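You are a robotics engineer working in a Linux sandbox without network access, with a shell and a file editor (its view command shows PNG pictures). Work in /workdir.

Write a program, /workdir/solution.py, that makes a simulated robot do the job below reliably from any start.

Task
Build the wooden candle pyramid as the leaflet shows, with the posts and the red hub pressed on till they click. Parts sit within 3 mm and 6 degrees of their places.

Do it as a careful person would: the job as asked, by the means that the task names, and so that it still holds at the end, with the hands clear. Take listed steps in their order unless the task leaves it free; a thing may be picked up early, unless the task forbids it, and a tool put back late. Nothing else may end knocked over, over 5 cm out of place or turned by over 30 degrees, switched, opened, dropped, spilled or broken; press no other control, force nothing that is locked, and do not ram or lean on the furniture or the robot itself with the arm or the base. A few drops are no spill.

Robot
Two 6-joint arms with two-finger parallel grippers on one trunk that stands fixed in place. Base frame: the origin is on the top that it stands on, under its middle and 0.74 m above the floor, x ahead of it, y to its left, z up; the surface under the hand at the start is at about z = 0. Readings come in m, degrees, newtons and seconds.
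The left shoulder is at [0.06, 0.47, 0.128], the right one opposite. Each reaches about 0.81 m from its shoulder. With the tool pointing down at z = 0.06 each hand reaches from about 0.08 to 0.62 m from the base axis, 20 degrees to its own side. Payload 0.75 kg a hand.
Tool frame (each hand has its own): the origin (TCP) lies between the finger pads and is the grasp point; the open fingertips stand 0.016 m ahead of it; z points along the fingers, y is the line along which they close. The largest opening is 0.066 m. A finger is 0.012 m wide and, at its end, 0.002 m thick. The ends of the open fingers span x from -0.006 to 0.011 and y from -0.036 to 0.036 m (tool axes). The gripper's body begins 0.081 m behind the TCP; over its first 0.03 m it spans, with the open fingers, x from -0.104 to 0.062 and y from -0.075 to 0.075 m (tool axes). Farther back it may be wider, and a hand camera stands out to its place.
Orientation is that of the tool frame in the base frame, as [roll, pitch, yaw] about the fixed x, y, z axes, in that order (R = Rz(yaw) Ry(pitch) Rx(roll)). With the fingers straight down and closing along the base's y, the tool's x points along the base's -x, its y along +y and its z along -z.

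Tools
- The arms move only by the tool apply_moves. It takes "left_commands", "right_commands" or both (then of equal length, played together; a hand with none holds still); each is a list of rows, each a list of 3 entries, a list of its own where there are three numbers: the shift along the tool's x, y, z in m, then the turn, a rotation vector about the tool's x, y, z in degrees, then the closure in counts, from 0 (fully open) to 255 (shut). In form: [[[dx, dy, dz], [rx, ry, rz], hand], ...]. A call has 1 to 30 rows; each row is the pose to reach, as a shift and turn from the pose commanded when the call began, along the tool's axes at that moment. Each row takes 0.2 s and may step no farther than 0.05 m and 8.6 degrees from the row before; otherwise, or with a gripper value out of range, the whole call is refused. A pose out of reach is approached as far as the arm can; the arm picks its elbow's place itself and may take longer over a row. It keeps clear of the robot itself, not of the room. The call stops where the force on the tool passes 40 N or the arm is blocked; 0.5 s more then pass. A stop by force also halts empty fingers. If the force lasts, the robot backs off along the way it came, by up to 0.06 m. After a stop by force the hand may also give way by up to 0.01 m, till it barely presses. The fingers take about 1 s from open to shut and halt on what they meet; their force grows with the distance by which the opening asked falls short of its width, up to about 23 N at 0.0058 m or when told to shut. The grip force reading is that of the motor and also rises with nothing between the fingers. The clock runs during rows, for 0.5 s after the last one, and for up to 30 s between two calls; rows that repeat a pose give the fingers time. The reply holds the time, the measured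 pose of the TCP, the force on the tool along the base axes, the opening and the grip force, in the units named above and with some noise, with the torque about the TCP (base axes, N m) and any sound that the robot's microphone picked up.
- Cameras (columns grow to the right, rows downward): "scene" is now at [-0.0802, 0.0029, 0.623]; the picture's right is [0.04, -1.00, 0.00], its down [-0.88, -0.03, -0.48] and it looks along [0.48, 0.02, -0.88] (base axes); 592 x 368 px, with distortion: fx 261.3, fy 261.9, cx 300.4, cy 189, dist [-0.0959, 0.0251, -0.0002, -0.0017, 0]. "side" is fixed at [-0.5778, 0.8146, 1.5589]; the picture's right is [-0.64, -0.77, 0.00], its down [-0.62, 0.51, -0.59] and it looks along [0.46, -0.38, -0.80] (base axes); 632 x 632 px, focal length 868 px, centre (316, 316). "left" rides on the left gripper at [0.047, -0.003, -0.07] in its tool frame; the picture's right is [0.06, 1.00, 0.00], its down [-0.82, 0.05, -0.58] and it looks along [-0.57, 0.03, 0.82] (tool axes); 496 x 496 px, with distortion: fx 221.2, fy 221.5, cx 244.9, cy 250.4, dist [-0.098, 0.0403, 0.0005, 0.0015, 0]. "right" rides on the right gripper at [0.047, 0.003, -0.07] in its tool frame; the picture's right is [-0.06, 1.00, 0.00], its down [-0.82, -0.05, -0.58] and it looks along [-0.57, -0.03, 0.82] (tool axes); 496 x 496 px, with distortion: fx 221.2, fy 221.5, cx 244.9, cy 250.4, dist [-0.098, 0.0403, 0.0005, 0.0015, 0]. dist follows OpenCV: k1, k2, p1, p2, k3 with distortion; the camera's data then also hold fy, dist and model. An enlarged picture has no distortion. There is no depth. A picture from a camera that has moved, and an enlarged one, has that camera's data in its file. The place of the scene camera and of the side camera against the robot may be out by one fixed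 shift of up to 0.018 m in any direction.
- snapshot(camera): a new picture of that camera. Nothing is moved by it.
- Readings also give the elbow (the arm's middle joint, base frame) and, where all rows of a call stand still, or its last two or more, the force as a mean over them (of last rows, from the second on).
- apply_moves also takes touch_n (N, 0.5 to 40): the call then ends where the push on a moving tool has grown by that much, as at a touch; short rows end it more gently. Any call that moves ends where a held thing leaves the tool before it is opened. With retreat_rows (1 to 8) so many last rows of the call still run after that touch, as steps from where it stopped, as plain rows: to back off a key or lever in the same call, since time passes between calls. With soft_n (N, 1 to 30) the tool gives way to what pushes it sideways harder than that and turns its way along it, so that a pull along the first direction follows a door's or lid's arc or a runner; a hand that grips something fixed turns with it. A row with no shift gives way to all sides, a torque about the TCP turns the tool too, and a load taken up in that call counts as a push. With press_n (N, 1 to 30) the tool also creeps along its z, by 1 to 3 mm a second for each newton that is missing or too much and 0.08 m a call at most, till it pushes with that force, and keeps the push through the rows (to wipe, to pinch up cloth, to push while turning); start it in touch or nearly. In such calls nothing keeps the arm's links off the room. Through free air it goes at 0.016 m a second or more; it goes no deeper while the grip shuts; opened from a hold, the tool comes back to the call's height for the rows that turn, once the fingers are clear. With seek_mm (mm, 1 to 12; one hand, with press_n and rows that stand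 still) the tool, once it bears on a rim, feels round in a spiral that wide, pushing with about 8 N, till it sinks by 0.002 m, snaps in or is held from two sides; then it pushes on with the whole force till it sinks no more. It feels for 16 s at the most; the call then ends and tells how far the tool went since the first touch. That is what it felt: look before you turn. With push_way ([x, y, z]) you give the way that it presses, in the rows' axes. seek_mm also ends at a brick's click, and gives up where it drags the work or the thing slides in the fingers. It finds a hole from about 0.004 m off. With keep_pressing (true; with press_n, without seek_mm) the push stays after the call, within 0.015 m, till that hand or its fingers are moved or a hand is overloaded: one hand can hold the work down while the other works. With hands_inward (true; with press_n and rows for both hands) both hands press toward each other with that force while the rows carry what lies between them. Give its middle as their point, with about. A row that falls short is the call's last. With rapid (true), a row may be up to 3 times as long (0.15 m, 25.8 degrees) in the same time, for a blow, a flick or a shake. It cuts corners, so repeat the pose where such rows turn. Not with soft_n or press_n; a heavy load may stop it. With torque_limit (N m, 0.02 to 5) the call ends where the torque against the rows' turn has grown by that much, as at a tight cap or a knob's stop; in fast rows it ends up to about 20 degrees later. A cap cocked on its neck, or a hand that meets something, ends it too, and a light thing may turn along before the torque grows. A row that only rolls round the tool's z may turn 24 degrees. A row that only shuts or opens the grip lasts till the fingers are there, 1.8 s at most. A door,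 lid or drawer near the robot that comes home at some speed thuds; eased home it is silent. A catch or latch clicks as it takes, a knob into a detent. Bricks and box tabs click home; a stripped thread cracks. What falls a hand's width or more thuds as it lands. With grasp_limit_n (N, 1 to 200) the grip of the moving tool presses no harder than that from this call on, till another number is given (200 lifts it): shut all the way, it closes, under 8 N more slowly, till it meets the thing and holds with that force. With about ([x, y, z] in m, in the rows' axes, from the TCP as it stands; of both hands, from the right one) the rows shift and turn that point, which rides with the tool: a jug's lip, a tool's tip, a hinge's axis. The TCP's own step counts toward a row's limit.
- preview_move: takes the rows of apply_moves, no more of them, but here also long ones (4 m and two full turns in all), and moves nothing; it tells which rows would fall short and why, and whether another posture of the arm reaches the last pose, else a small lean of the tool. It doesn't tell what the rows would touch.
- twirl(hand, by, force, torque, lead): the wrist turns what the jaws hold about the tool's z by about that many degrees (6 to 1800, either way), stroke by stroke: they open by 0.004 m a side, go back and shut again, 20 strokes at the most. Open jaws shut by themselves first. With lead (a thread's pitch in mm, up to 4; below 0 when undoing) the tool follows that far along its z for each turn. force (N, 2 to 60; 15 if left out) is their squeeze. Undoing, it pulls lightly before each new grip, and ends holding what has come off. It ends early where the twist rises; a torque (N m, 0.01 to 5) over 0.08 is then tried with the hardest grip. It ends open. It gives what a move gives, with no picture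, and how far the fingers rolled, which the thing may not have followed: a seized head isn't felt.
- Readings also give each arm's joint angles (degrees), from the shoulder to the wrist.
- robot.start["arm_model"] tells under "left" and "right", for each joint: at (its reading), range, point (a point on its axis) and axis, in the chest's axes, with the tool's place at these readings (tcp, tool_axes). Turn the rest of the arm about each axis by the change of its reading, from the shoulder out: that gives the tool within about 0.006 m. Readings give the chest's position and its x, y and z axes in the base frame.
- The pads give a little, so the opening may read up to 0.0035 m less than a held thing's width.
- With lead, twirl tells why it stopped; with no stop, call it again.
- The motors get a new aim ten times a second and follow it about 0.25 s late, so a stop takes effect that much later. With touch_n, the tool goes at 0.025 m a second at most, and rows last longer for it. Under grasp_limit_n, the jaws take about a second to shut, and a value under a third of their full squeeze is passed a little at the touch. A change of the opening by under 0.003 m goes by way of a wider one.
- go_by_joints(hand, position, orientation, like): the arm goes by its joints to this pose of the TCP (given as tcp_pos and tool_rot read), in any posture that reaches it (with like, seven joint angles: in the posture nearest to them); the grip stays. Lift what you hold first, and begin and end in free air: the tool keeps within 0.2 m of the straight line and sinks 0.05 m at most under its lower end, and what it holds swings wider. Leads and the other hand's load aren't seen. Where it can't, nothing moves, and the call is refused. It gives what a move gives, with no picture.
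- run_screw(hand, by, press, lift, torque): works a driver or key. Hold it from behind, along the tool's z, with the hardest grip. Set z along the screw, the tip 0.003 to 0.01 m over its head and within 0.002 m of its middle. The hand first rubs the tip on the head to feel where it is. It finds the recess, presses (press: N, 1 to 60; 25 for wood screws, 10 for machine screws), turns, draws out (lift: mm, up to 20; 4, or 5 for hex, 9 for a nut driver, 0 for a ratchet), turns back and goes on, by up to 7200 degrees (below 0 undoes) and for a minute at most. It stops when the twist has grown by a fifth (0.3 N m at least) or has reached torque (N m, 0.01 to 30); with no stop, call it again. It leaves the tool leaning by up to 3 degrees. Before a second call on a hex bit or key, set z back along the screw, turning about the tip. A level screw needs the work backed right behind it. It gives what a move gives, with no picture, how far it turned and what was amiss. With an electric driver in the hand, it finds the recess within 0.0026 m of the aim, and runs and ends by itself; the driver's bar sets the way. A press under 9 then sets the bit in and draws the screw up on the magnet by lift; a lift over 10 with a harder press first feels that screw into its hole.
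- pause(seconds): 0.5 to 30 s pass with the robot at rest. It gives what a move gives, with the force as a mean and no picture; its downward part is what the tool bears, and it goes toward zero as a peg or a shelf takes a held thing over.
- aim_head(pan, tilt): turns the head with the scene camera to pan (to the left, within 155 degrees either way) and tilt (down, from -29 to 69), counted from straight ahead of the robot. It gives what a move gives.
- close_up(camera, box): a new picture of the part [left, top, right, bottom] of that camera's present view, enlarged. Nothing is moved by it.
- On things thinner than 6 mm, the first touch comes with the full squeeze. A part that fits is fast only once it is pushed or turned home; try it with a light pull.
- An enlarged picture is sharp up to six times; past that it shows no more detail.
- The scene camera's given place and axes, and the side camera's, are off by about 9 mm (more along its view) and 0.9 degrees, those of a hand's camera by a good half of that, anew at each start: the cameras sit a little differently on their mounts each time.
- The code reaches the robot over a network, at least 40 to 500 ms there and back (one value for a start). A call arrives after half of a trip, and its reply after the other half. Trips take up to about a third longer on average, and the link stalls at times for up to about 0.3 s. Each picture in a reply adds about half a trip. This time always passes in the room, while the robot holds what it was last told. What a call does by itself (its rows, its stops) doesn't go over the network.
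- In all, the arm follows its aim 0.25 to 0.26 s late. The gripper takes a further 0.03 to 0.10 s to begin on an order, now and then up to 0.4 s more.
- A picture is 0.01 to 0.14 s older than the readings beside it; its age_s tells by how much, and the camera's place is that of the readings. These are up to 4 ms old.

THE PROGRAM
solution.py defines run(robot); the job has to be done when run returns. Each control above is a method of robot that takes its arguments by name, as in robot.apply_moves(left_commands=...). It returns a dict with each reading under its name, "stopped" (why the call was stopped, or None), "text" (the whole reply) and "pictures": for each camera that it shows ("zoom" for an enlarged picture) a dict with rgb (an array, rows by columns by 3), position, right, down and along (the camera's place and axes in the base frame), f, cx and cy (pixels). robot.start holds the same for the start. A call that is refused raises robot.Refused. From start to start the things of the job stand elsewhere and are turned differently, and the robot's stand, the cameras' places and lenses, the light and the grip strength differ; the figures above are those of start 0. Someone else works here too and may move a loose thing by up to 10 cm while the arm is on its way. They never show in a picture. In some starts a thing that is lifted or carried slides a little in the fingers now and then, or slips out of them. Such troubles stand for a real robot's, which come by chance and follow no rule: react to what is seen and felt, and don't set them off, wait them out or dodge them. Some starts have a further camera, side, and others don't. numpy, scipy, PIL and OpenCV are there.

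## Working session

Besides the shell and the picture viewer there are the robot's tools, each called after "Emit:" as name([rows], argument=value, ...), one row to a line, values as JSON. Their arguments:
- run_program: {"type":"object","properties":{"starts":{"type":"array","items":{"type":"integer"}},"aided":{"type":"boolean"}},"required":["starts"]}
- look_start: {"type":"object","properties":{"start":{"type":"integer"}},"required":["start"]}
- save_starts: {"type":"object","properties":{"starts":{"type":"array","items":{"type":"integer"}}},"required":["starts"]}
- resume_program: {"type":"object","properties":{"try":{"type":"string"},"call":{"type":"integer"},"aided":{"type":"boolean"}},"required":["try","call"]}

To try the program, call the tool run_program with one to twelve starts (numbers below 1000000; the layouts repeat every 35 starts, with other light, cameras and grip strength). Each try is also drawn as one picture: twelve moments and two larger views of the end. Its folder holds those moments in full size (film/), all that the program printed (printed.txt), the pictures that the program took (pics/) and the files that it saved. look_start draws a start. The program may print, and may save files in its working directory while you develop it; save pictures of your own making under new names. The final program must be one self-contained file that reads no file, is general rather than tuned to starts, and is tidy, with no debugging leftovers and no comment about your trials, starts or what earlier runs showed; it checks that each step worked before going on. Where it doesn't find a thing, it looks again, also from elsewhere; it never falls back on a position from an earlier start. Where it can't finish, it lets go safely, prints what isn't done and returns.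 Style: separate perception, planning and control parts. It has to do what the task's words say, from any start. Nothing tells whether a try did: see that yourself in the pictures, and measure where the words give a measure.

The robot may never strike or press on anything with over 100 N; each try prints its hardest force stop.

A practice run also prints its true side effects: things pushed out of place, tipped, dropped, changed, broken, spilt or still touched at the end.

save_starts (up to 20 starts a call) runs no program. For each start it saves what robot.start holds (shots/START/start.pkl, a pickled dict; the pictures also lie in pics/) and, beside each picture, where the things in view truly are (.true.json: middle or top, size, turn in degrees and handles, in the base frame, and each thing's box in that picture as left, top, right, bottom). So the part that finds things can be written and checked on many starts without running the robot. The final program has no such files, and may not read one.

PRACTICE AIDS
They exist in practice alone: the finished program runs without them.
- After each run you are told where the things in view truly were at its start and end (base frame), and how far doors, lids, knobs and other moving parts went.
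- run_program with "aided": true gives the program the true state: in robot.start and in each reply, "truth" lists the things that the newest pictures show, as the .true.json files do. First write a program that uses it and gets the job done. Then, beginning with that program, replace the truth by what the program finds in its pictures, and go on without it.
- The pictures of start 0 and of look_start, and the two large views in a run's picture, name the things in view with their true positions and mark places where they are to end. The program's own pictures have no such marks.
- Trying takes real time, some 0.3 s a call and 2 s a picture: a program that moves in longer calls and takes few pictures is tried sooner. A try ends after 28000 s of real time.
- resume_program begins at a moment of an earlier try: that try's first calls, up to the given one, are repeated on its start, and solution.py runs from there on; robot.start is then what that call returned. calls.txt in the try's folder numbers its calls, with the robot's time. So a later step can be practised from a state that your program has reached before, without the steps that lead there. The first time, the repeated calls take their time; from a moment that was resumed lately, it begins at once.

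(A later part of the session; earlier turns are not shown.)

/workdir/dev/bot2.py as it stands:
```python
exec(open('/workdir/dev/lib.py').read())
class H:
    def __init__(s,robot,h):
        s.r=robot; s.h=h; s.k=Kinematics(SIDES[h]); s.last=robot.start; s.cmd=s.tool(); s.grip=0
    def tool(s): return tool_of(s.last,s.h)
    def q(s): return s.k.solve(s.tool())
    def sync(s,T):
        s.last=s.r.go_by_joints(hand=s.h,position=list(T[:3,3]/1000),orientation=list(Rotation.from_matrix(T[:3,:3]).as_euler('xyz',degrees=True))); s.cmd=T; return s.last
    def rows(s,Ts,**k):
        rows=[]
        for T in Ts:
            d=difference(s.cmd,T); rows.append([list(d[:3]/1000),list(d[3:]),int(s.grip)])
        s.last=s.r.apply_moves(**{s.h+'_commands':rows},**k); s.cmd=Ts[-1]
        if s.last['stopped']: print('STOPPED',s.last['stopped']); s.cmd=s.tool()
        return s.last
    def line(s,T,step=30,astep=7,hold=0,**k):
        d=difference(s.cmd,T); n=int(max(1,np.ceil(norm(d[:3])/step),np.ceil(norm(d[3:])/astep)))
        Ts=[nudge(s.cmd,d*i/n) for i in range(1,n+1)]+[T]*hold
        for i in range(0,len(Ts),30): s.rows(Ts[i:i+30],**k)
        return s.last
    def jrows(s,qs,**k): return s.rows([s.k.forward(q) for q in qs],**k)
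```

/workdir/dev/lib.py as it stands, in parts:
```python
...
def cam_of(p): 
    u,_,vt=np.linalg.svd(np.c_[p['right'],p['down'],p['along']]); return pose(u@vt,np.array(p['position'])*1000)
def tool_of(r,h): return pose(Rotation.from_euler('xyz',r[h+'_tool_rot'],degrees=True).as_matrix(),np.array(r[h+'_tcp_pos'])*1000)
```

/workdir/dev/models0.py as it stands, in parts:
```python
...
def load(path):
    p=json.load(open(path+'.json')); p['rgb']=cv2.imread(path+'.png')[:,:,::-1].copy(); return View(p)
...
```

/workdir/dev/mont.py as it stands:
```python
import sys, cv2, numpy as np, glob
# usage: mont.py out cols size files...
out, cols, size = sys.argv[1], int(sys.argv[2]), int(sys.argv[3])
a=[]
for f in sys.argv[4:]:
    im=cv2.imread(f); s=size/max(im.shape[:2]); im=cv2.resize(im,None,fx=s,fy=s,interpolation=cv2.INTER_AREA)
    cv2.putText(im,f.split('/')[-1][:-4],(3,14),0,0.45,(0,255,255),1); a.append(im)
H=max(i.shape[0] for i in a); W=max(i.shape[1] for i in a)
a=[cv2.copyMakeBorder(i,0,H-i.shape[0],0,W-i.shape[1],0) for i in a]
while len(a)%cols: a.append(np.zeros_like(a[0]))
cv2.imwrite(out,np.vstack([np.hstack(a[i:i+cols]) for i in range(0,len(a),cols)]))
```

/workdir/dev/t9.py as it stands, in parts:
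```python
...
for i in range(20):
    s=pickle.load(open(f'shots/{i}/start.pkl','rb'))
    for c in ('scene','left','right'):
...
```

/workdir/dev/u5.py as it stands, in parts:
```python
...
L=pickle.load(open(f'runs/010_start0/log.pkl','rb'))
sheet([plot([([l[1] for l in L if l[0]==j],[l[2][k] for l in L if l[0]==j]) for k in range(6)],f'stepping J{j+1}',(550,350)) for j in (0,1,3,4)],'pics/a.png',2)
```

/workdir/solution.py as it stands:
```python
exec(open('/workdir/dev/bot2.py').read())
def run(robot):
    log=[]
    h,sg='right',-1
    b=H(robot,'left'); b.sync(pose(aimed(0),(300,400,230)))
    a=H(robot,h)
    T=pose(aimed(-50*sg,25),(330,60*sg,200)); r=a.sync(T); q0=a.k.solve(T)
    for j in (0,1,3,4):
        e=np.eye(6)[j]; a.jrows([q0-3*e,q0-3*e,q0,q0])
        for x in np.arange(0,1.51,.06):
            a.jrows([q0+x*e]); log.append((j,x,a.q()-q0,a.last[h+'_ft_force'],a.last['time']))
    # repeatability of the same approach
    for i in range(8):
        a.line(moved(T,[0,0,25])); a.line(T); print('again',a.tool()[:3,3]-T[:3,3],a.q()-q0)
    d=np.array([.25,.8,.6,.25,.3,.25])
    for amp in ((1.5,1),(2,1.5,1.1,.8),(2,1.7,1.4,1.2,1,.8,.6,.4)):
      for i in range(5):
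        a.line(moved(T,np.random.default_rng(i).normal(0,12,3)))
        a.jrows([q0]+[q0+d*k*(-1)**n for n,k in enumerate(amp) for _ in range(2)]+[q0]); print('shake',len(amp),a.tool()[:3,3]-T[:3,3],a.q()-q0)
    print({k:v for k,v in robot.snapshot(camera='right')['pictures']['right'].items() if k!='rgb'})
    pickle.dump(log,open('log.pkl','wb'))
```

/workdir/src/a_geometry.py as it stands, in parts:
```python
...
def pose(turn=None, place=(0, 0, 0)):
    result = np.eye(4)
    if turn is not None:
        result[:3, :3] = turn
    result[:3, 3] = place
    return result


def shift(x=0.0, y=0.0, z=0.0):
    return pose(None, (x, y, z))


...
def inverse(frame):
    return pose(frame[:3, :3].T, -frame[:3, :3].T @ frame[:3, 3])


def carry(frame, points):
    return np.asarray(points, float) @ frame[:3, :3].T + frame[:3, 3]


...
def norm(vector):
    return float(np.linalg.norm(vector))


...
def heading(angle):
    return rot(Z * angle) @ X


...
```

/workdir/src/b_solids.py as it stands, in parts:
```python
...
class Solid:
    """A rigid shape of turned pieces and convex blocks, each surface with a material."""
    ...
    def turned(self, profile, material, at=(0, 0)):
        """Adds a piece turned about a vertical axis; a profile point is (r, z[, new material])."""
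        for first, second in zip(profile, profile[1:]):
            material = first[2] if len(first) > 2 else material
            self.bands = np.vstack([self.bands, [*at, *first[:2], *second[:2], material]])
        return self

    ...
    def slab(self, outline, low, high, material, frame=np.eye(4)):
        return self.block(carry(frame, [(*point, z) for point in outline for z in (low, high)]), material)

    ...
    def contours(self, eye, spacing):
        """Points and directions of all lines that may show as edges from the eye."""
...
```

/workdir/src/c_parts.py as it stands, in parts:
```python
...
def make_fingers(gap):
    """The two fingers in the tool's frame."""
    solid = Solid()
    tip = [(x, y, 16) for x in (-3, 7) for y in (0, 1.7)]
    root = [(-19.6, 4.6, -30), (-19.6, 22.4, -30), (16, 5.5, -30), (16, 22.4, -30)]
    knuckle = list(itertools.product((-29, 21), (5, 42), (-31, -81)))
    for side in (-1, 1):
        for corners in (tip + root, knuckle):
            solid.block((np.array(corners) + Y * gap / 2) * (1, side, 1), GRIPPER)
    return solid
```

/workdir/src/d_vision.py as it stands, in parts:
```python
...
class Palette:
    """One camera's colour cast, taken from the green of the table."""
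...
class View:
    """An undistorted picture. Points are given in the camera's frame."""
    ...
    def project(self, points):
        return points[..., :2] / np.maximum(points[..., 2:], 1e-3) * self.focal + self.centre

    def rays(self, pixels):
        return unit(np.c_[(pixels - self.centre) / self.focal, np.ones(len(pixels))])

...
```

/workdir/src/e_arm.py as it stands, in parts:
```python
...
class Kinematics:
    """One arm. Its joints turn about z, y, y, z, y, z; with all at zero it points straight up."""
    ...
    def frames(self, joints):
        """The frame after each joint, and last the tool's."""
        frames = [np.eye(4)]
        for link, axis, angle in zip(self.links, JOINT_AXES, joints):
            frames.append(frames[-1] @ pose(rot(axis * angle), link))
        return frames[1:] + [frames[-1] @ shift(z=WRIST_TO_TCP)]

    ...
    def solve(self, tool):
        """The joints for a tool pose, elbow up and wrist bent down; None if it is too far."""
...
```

```bash
cd /workdir; export OMP_NUM_THREADS=1; cat >> dev/lib.py <<'E'
def truth_of(i):
    T={}
    for c in ('scene','side','left','right'):
        p=f'/workdir/shots/{i}/pics/000_{c}.true.json'
        if os.path.exists(p):
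            j=json.load(open(p)); j=j if isinstance(j,list) else j.get('things',j)
            for t in j: T[(t['name'],tuple(t['centre']))]=t
    return list(T.values())
E
python3 - <<'E'
exec(open('/workdir/dev/lib.py').read())
ims=[]
for i in range(20):
    im=np.full((300,400,3),(60,110,80),np.uint8); f=lambda p:(int(200-p[1]*.32),int(265-p[0]*.32))
    for s in(1,-1): cv2.circle(im,f((60,470*s)),30,(30,30,30),-1); cv2.circle(im,f((60,470*s)),int(600*.32),(90,90,90),1)
    cv2.circle(im,f((0,0)),14,(80,80,120),-1)
    for t in truth_of(i):
        c=np.array(t['centre'])*1000; n=t['name']; h=heading(t['yaw'])
        dl,dr=norm(c[:2]-[60,470]),norm(c[:2]-[60,-470])
        if 'base' in n: cv2.circle(im,f(c),34,(190,140,70),-1); cv2.line(im,f(c-h*74),f(c+h*74),(0,0,0),2)
        elif 'vane' in n: cv2.line(im,f(c-h*50),f(c+h*50),(240,220,170) if c[2]<10 else (255,150,0),2); cv2.circle(im,f(c+h*30),6,(240,220,170),-1)
        elif 'bar' in n: cv2.line(im,f(c-h*80),f(c+h*80),(220,30,30),7)
        elif 'turnt' in n: cv2.circle(im,f(c),16,(255,255,255),-1)
        else: cv2.circle(im,f(c),4,(255,255,255) if 'snow' in n else (255,0,0) if 'candle' in n else (230,190,110),-1)
        if 'base' not in n and (dl if 'vane' in n or 'bar' in n else dr)>575: print(i,n,c,t['yaw'],int(dl),int(dr))
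    cv2.putText(im,str(i),(4,18),0,.6,(255,255,0),2); ims.append(im)
cv2.imwrite('pics/a.png',np.vstack([np.hstack(ims[i:i+4]) for i in range(0,20,4)])[:,:,::-1])
E
python3 dev/mont.py pics/b.png 2 700 runs/005_start0/pics/0{06,09,12,15}_zoom.png
```

```text
1 wooden vane [473. -56.   6.] 67.0 668 584
2 wooden vane [532.  40.   6.] -103.0 638 694
6 wooden snowman [ 552. -146.   25.] -19.0 788 589
7 wooden vane [544.  50.   6.] -102.0 640 710
8 wooden snowman [513. 108.  25.] 139.0 579 734
8 small red candle [484.  19.  28.] 2.0 619 647
9 wooden snowman [181. 111.  25.] 80.0 378 593
9 wooden vane [512.  80.   6.] -80.0 596 711
11 wooden vane [527. 123.   6.] -112.0 581 754
12 wooden snowman [465.  10.  25.] 59.0 612 628
12 small red candle [405.  86.  28.] 115.0 516 654
14 turntable [ 566. -189.   76.] -72.0 830 578
15 wooden vane [523.  70.   6.] -75.0 611 711
18 wooden snowman [ 635. -193.   25.] 29.0 877 638
18 wooden vane [495.   4.   6.] -98.0 637 643
```

View /workdir/pics/a.png

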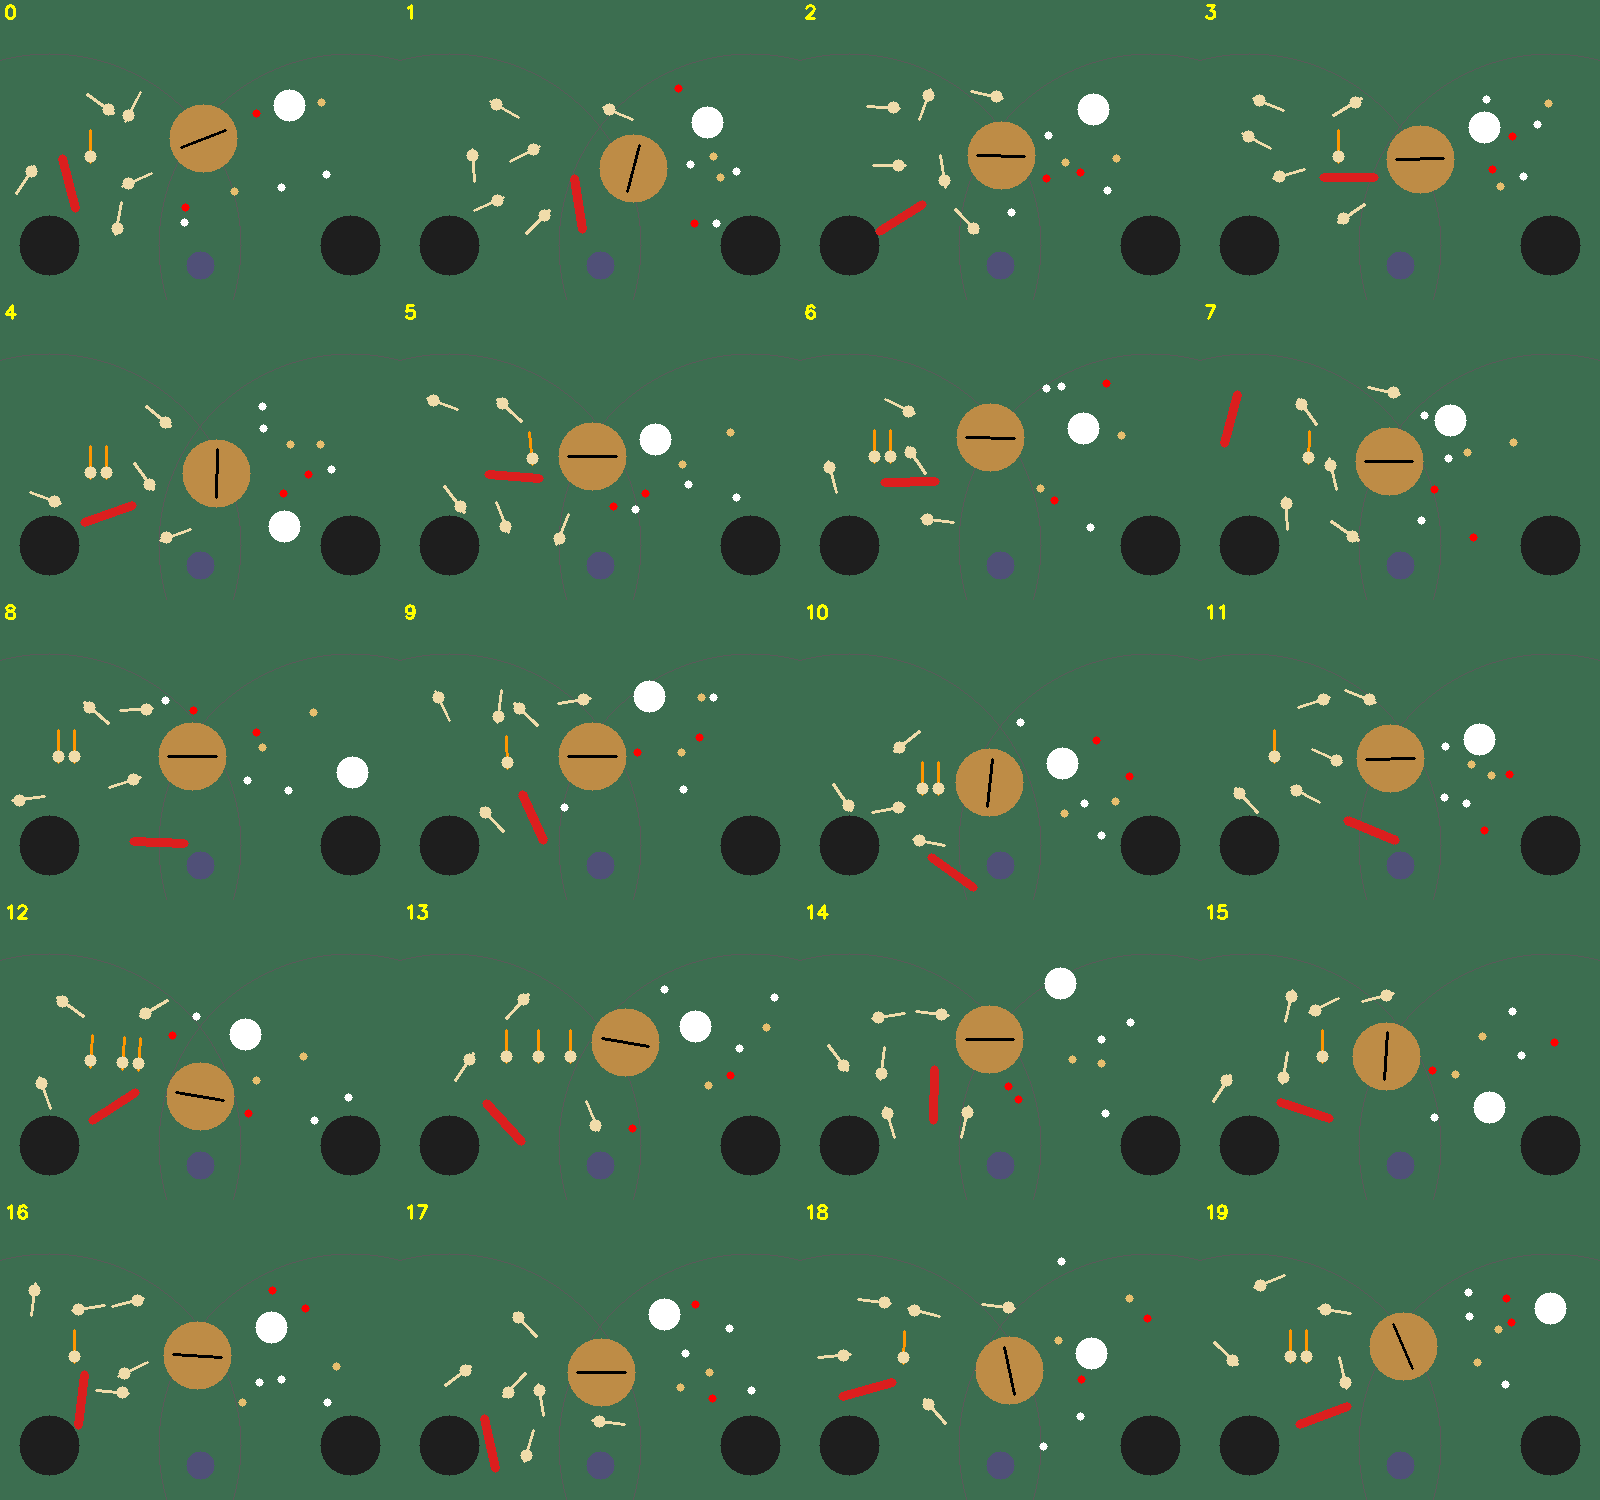

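View /workdir/pics/b.png

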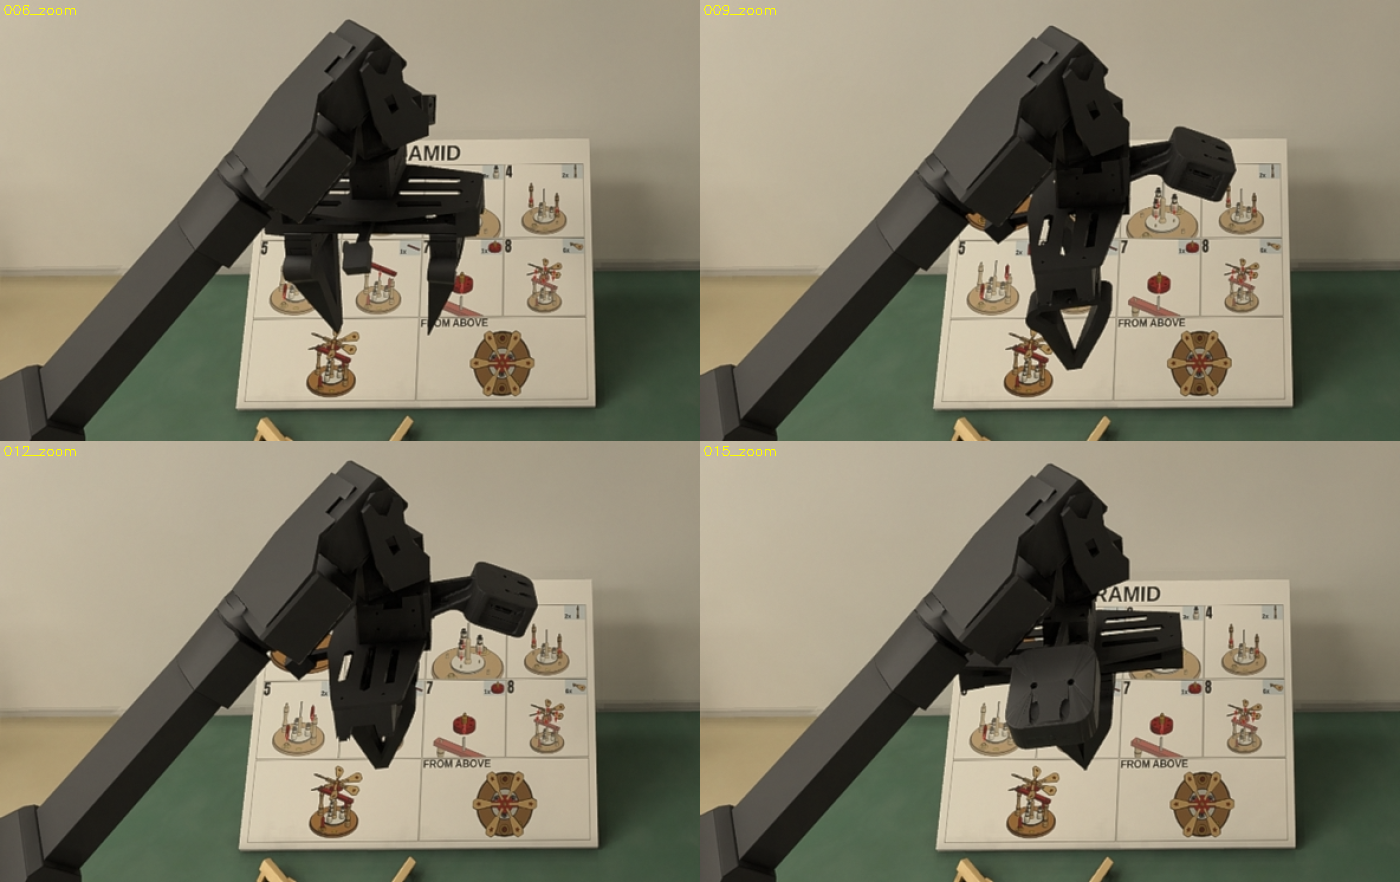

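```bash
cd /workdir; export OMP_NUM_THREADS=1; ls runs/005_start0; cat runs/005_start0/solution.py; cat runs/005_start0/printed.txt | head -20; cat runs/005_start0/pics/009_zoom.json; python3 -c "
import pickle,numpy as np
k=pickle.load(open('runs/008_start0/keep.pkl','rb'))[0][4]
print({a:(b.tolist() if hasattr(b,'tolist') else b) for a,b in k[2].items() if a!='rgb'}); print(k[3].keys())"; grep -o '"turned post"[^}]*' shots/*/pics/000_side.true.json | grep -o 'yaw": [-0-9.]*' | tr '\n' ' '
```

```text
calls.txt
film
film.png
log.pkl
pics
printed.txt
solution.py
import sys; sys.path.insert(0,'/workdir/dev')
from devlib import *
def run(robot):
    b=Bot(robot)
    b.move('right',[0.3,-0.4,0.3],down()); b.show('right')
    b.call('aim_head',pan=0,tilt=15)
    def shot(h):
        p,R=b.pose(h)
        c=b.snap('scene'); u,v=project(c,p-R[:,2]*0.08)[0]
        b.zoom_at('scene',u,v,260)
    # gripper seen side-on, face-on and from the finger tips
    b.move('left',[0.36,0.1,0.40],down(0)); b.show('left'); shot('left')
    b.move('left',[0.36,0.1,0.40],down(-80)); b.show('left'); shot('left')
    b.move('left',[0.36,0.1,0.40],down(-80),grip=255,hold=6); b.show('left'); shot('left')
    b.move('left',[0.36,0.1,0.40],down(-170)); b.show('left'); shot('left')
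    b.snap('left')
    b.move('left',[0.36,0.1,0.40],down(-80),grip=128,hold=6); b.show('left'); b.snap('left')
    b.save()
1  right t 3.0 p [ 302.4 -398.7  300.1] err [2.4 1.3 0.1] [0.7 0.  0.1] F [4.2, 1.2, 3.4] gap 0.0662 0.1
3  left t 6.9 p [360.6 138.4 331.3] err [  0.6  38.4 -68.7] [ 0.1  0.1 -0.1] F [1.3, -1.4, 1.7] gap 0.0659 0.2
6  left t 11.1 p [361.7 138.1 325. ] err [  1.7  38.1 -75. ] [0.7 0.5 0.3] F [-4.2, 3.3, -5.8] gap 0.0659 0.0
9  left t 15.1 p [360.1 139.8 331. ] err [  0.1  39.8 -69. ] [ 0.3  0.2 -0.1] F [2.5, -2.4, 3.2] gap 0.0 16.4
12  left t 19.5 p [361.1 138.7 328.2] err [  1.1  38.7 -71.8] [ 0.4  0.3 -0.1] F [-4.6, 5.4, -6.7] gap 0.0 16.2
16  left t 26.1 p [361.5 139.1 325.4] err [  1.5  39.1 -74.6] [ 0.7  0.4 -0.5] F [-1.4, 2.6, -3.8] gap 0.033 0.0
{"position": [-0.0369, 0.0002, 0.7099], "right": [0.0014, -1.0, 0.0], "down": [-0.2583, -0.0004, -0.9661], "along": [0.9661, 0.0013, -0.2583], "f": 551.2, "cx": 469.8, "cy": -36.1, "age_s": 0.026}{'position': [0.2311, 0.0158, 0.2147], 'right': [0.1087, 0.9936, -0.032], 'down': [0.5918, -0.0388, 0.8052], 'along': [0.7987, -0.1065, -0.5922], 'f': 402.6, 'cx': 254.8, 'cy': 357.0, 'age_s': 0.031}
dict_keys(['stopped', 'text', 'time', 'left_tcp_pos', 'left_tool_rot', 'left_ft_force', 'left_torque', 'left_finger_gap', 'left_grip_force', 'left_joint angles', 'left_elbow', 'right_tcp_pos', 'right_tool_rot', 'right_ft_force', 'right_torque', 'right_finger_gap', 'right_grip_force', 'right_joint angles', 'right_elbow', "left joints allow a turn about the tool's z of", 'chest position', 'chest axes', 'head pan, tilt', 'truth', 'pictures'])
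yaw": -92.0 yaw": -85.0 yaw": -116.0 yaw": -87.0 yaw": -84.0 yaw": -124.0 yaw": -85.0 yaw": -95.0 yaw": -100.0 yaw": -93.0 yaw": -120.0 yaw": -109.0 yaw": -82.0 yaw": -101.0 yaw": -104.0 yaw": -110.0 yaw": -57.0 yaw": -77.0 yaw": -119.0 yaw": -93.0 yaw": -100.0 yaw": -116.0 yaw": -58.0 yaw": -106.0 yaw": -114.0 yaw": -67.0 yaw": -87.0 yaw": -88.0 yaw": -129.0 yaw": -97.0 yaw": -66.0 yaw": -64.0 yaw": -115.0 yaw": -92.0 yaw": -66.0 yaw": -56.0 yaw": -116.0 yaw": -89.0 yaw": -127.0 yaw": -91.0 
```

```bash
cd /workdir; export OMP_NUM_THREADS=1; cat > dev/u6.py <<'E'
exec(open('/workdir/dev/lib.py').read())
def make_hand():
    s=Solid()
    s.box((-24,24),(-76,76),(-114,-81),GRIPPER).box((-26,26),(-24,24),(-165,-114),GRIPPER)
    s.box((24,63),(-13,13),(-100,-66),GRIPPER)
    s.slab([(-62,-112),(-100,-97),(-118,-135),(-80,-152),(-24,-150),(-24,-125)],-23,23,GRIPPER,pose(rot(X*90)))
    return s
LINKS=[Solid().box((-45,45),(-52,52),(-55,25),GRIPPER),
       Solid().box((-22,22),(-52,52),(-20,50),GRIPPER).box((-17,17),(-17,17),(50,290),GRIPPER).box((-20,82),(-50,50),(268,322),GRIPPER),
       Solid().box((-20,20),(-50,50),(-20,45),GRIPPER).box((-17,17),(-17,17),(-0,200),GRIPPER),
       Solid().box((-24,24),(-50,50),(-100,20),GRIPPER),
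       Solid().box((-24,45),(-28,28),(-25,40),GRIPPER)]
FOOT=Solid().turned([(0,0),(108,0),(108,20),(70,20),(70,75),(0,75)],GRIPPER).box((-190,-60),(-50,50),(0,50),GRIPPER)
MAST=Solid().turned([(0,0),(48,0),(48,25),(24,25),(24,560),(0,560)],GRIPPER)
def wire(im,v,solid,T,c=(0,255,255)):
    for a,b in solid.lines:
        p=carry(T,[a,b])
        if p[:,2].min()>20: p=v.project(p); cv2.line(im,tuple(np.round(p[0]).astype(int)),tuple(np.round(p[1]).astype(int)),c,1,cv2.LINE_AA)
    if len(solid.bands):
        for p in v.project(carry(T,solid.contours(inverse(T)[:3,3],6)[0])): cv2.circle(im,tuple(np.round(p).astype(int)),0,c,-1)
def robot_wire(pic,r,off,scale=2,hands=('left','right')):
    v=View(pic,Palette(pic['rgb'])); im=cv2.resize(np.clip(v.rgb*1.0,0,255).astype(np.uint8),None,fx=scale,fy=scale,interpolation=cv2.INTER_CUBIC); v.focal*=scale; v.centre=(v.centre+.5)*scale-.5
    im=(255*(im/255.)**.6).astype(np.uint8)
    C=shift(*off)@inverse(cam_of(pic))
    for h in hands:
        k=Kinematics(SIDES[h]); T=tool_of(r,h); fr=k.frames(k.solve(T))
        wire(im,v,make_hand(),C@T); wire(im,v,make_fingers(r[h+'_finger_gap']*1000),C@T,(255,255,0))
        for s,f in zip(LINKS,fr): wire(im,v,s,C@f,(255,80,255))
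        wire(im,v,FOOT,C@shift(60,470*SIDES[h],0))
    wire(im,v,MAST,C)
    return im
if __name__=='__main__':
    log=pickle.load(open('runs/005_start0/log.pkl','rb')); ims=[]
    for n,l in zip((6,9,12,15),[l for l in log if l[1]=='close_up']):
        p=json.load(open(f'runs/005_start0/pics/{n:03d}_zoom.json')); p['rgb']=cv2.imread(f'runs/005_start0/pics/{n:03d}_zoom.png')[:,:,::-1].copy()
        ims.append(robot_wire(p,l[6],(float(sys.argv[1]),float(sys.argv[2]),float(sys.argv[3])),hands=('left',))[:,150:1050])
    cv2.imwrite('pics/a.png',np.vstack([np.hstack(ims[:2]),np.hstack(ims[2:])])[:,:,::-1])
E
rm -f pics/a.png; python3 dev/u6.py 0 0 0
```

```text
(no output)
```

View /workdir/pics/a.png

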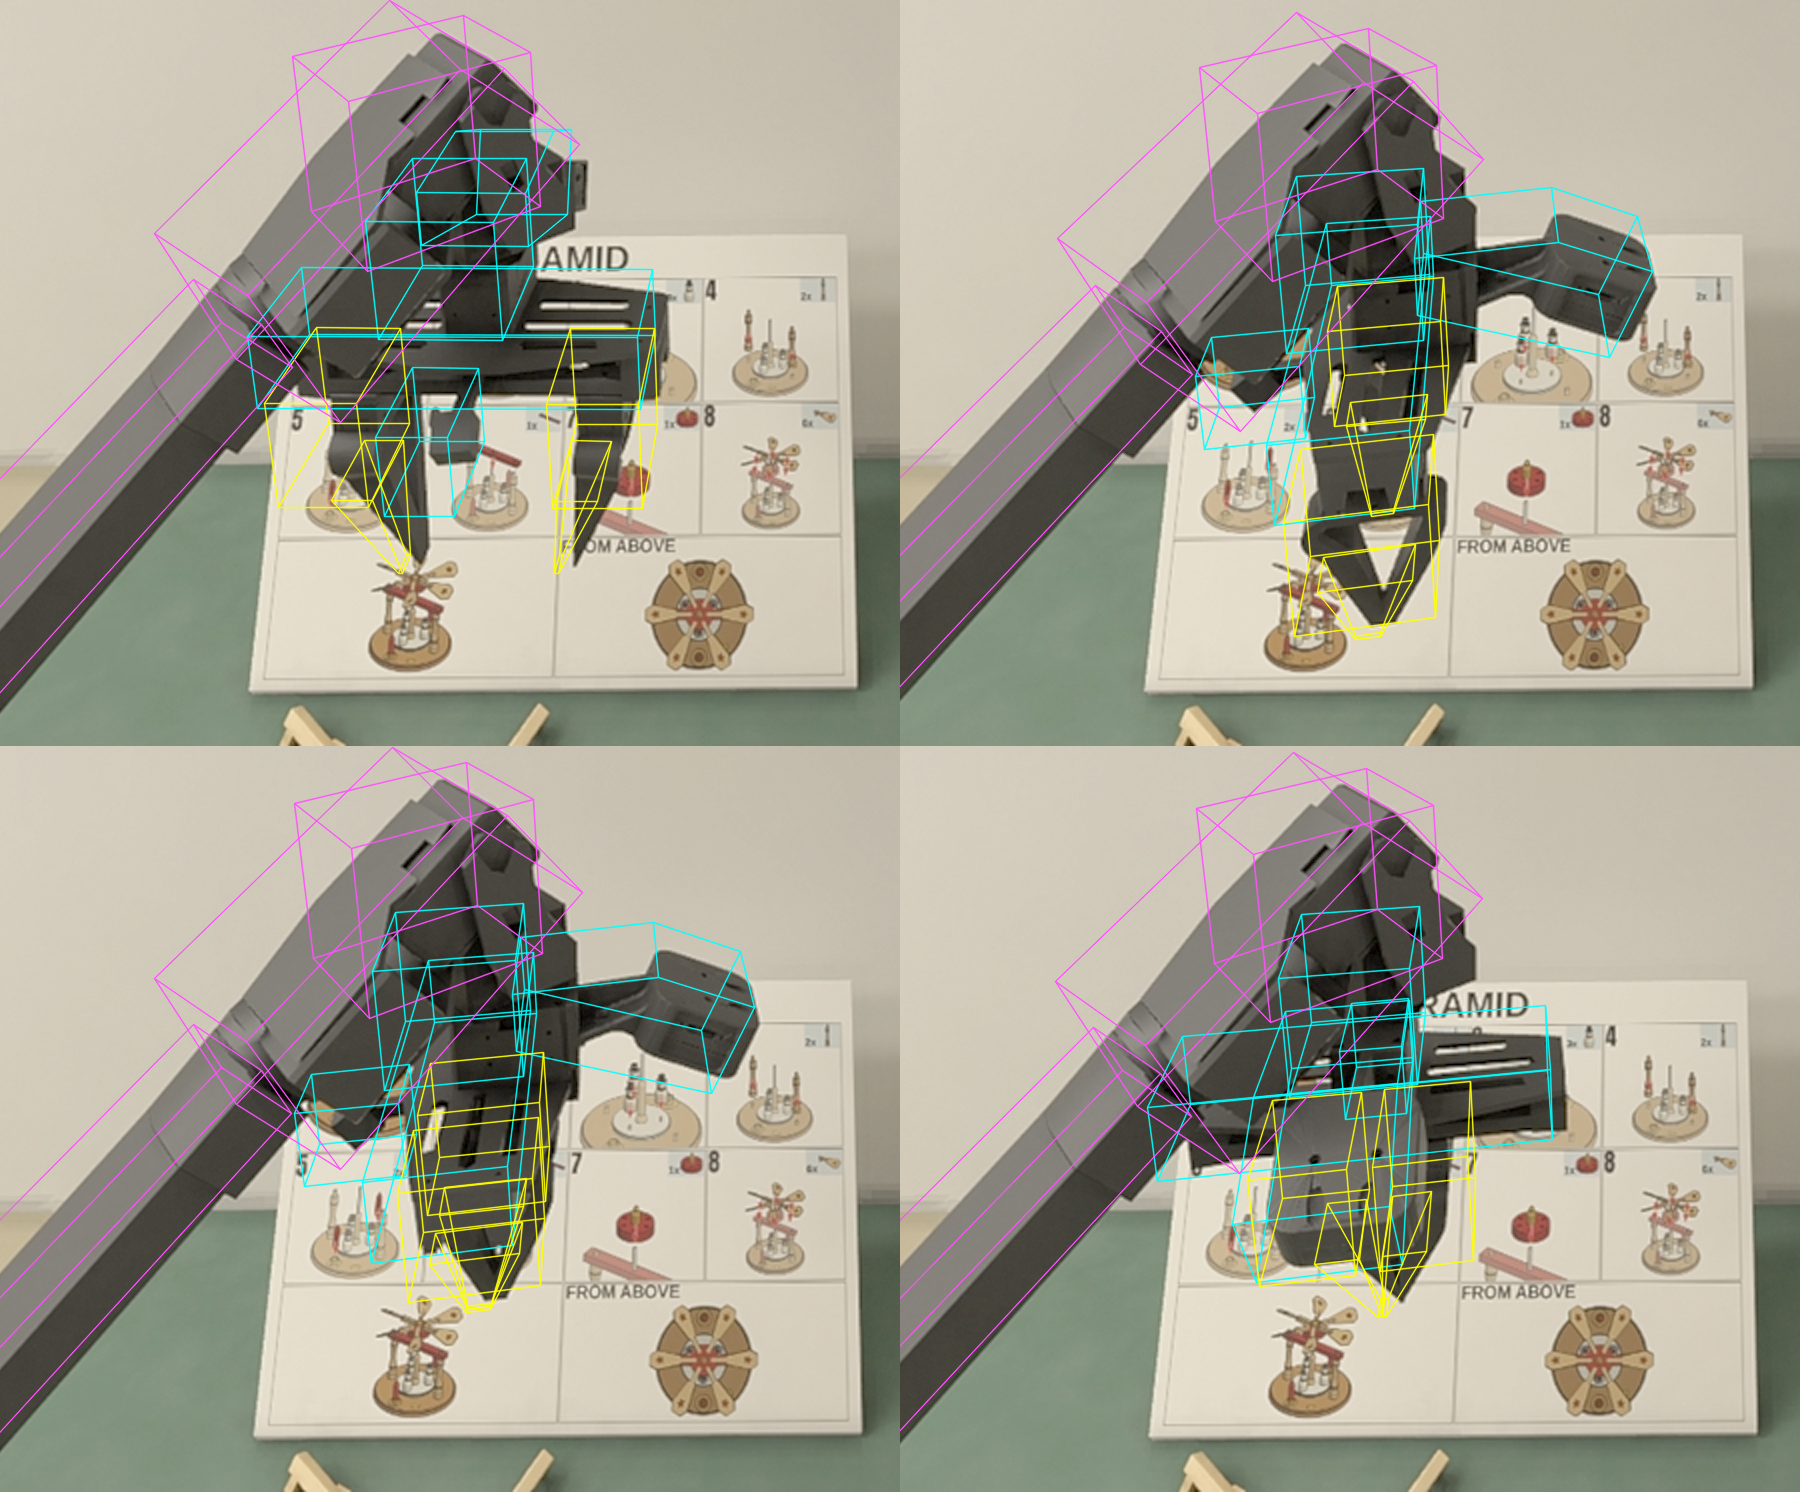

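```bash
cd /workdir; export OMP_NUM_THREADS=1; python3 - <<'E'
p='dev/u6.py'; s=open(p).read()
s=s.replace("s.box((-24,24),(-76,76),(-114,-81),GRIPPER).box((-26,26),(-24,24),(-165,-114),GRIPPER)","s.box((-20,17),(-75,75),(-114,-81),GRIPPER).box((-28,22),(-20,20),(-165,-110),GRIPPER)")
s=s.replace("s.box((24,63),(-13,13),(-100,-66),GRIPPER)","s.box((17,63),(-12,12),(-98,-66),GRIPPER)")
s=s.replace("[(-62,-112),(-100,-97),(-118,-135),(-80,-152),(-24,-150),(-24,-125)]","[(-58,-118),(-97,-98),(-114,-124),(-74,-148),(-24,-140),(-24,-120)]")
s=s.replace("box((-24,24),(-50,50),(-100,20),GRIPPER)","box((-24,24),(-32,32),(-100,16),GRIPPER)")
s=s.replace("box((-24,45),(-28,28),(-25,40),GRIPPER)","box((-45,20),(-24,24),(-20,45),GRIPPER)")
s=s.replace("[:,150:1050])","[:,250:1000])")
open(p,'w').write(s)
p='src/c_parts.py'; s=open(p).read()
s=s.replace("itertools.product((-29, 21), (5, 42), (-31, -81))","itertools.product((-26, 20), (4, 24), (-31, -81))")
open(p,'w').write(s)
E
rm -f pics/a.png; python3 dev/u6.py 8 1 10; cat > dev/u7.py <<'E'
__name__='x'; exec(open('/workdir/dev/u6.py').read())
st=pickle.load(open('shots/0/start.pkl','rb'))
a=robot_wire(st['pictures']['side'],st,(0,0,0),2)[150:1200,:]; b=robot_wire(st['pictures']['scene'],st,(0,0,0),2)
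b=cv2.copyMakeBorder(b,0,0,0,a.shape[1]-b.shape[1],0)
cv2.imwrite('pics/b.png',np.vstack([a,b])[:,:,::-1])
E
python3 dev/u7.py
```

```text
(no output)
```

View /workdir/pics/a.png

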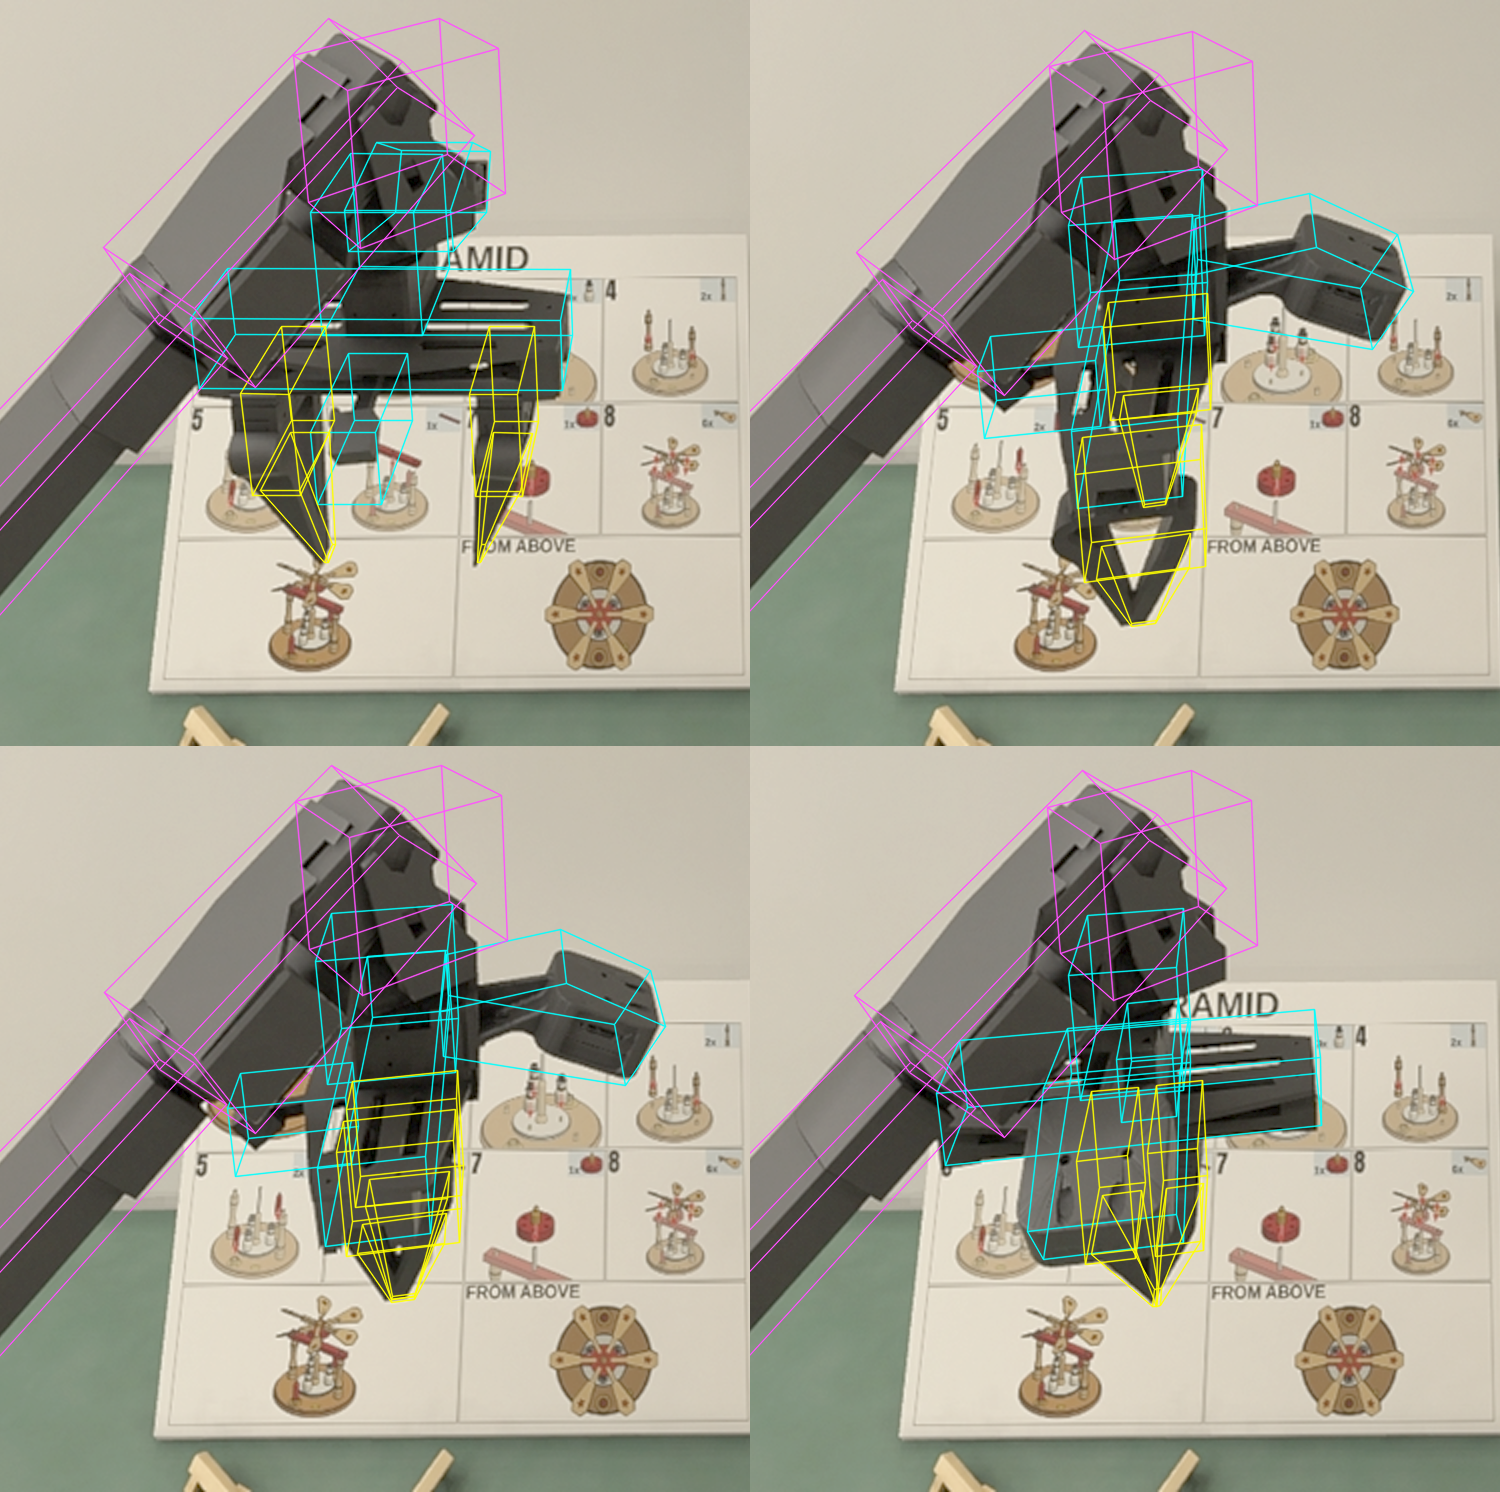

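View /workdir/pics/b.png

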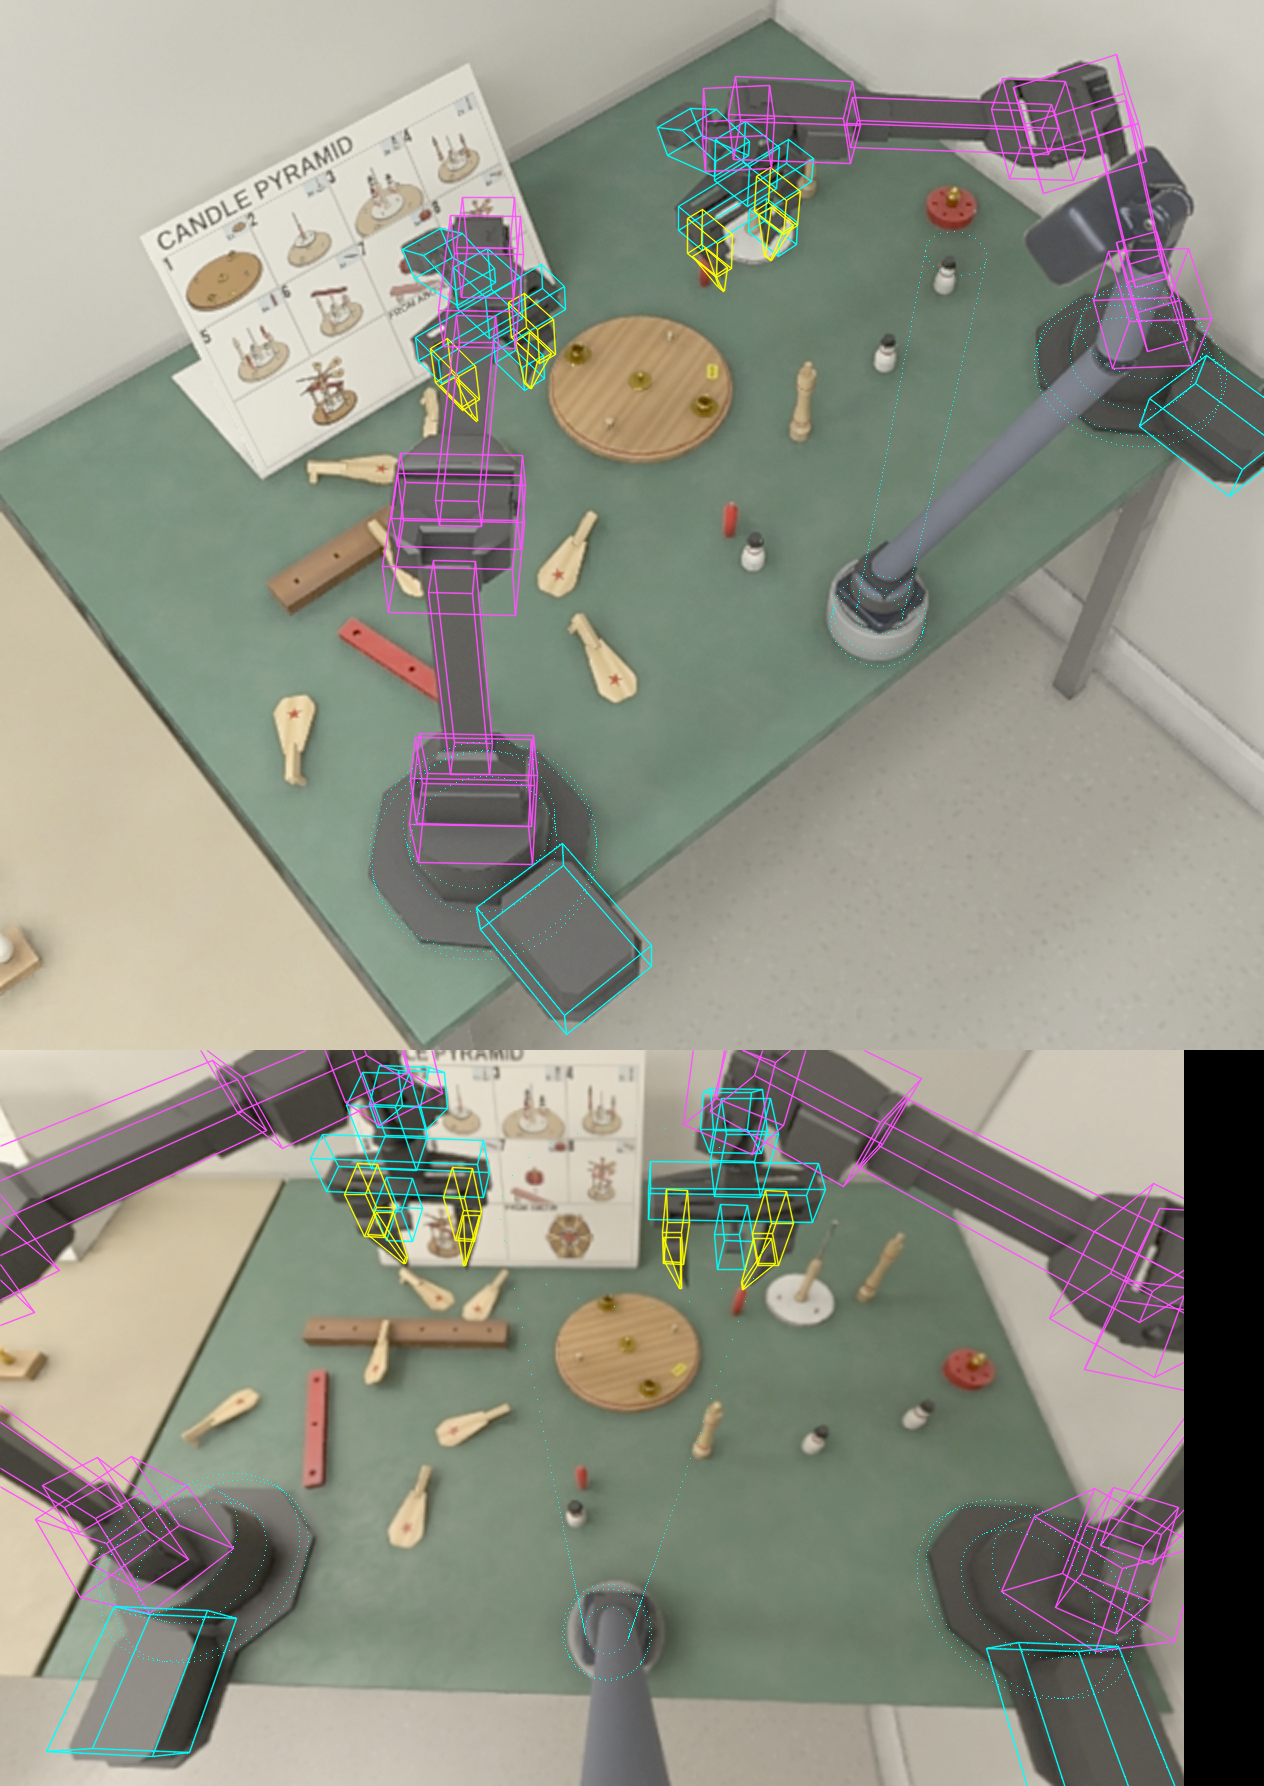

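```bash
cd /workdir; export OMP_NUM_THREADS=1; cat > dev/u8.py <<'E'
exec(open('/workdir/dev/lib.py').read())
ims=[]
for i in range(20):
    st=pickle.load(open(f'shots/{i}/start.pkl','rb')); p=st['pictures']['side']; v=View(p,Palette(p['rgb'])); C=cam_of(p)
    xs=np.arange(1000,-200,-4.); ys=np.arange(800,-800,-4.); P=np.stack(np.meshgrid(xs,ys,[0.],indexing='ij'),-1)[:,:,0]
    im=cv2.remap(v.rgb,v.project(carry(inverse(C),P)).astype(np.float32),None,cv2.INTER_LINEAR)
    for y in(600,-600): cv2.line(im,((800-y)//4,0),((800-y)//4,300),(255,0,255))
    for x in(-50,600,800): cv2.line(im,(0,(1000-x)//4),(400,(1000-x)//4),(255,0,255))
    cv2.putText(im,str(i),(4,18),0,.6,(255,0,0),2); ims.append(im)
    if i==0:
        for px in ((565,250),(443,357)):
            r=C[:3,:3]@v.rays(np.array([px],float))[0]; print(C[:3,3]-r*C[1,3]/r[1])
cv2.imwrite('pics/a.png',np.vstack([np.hstack(ims[i:i+4]) for i in range(0,20,4)])[:,:,::-1])
E
rm -f pics/a.png; python3 dev/u8.py
```

```text
[-169.82    0.    593.22]
[  3.31   0.   112.66]
```

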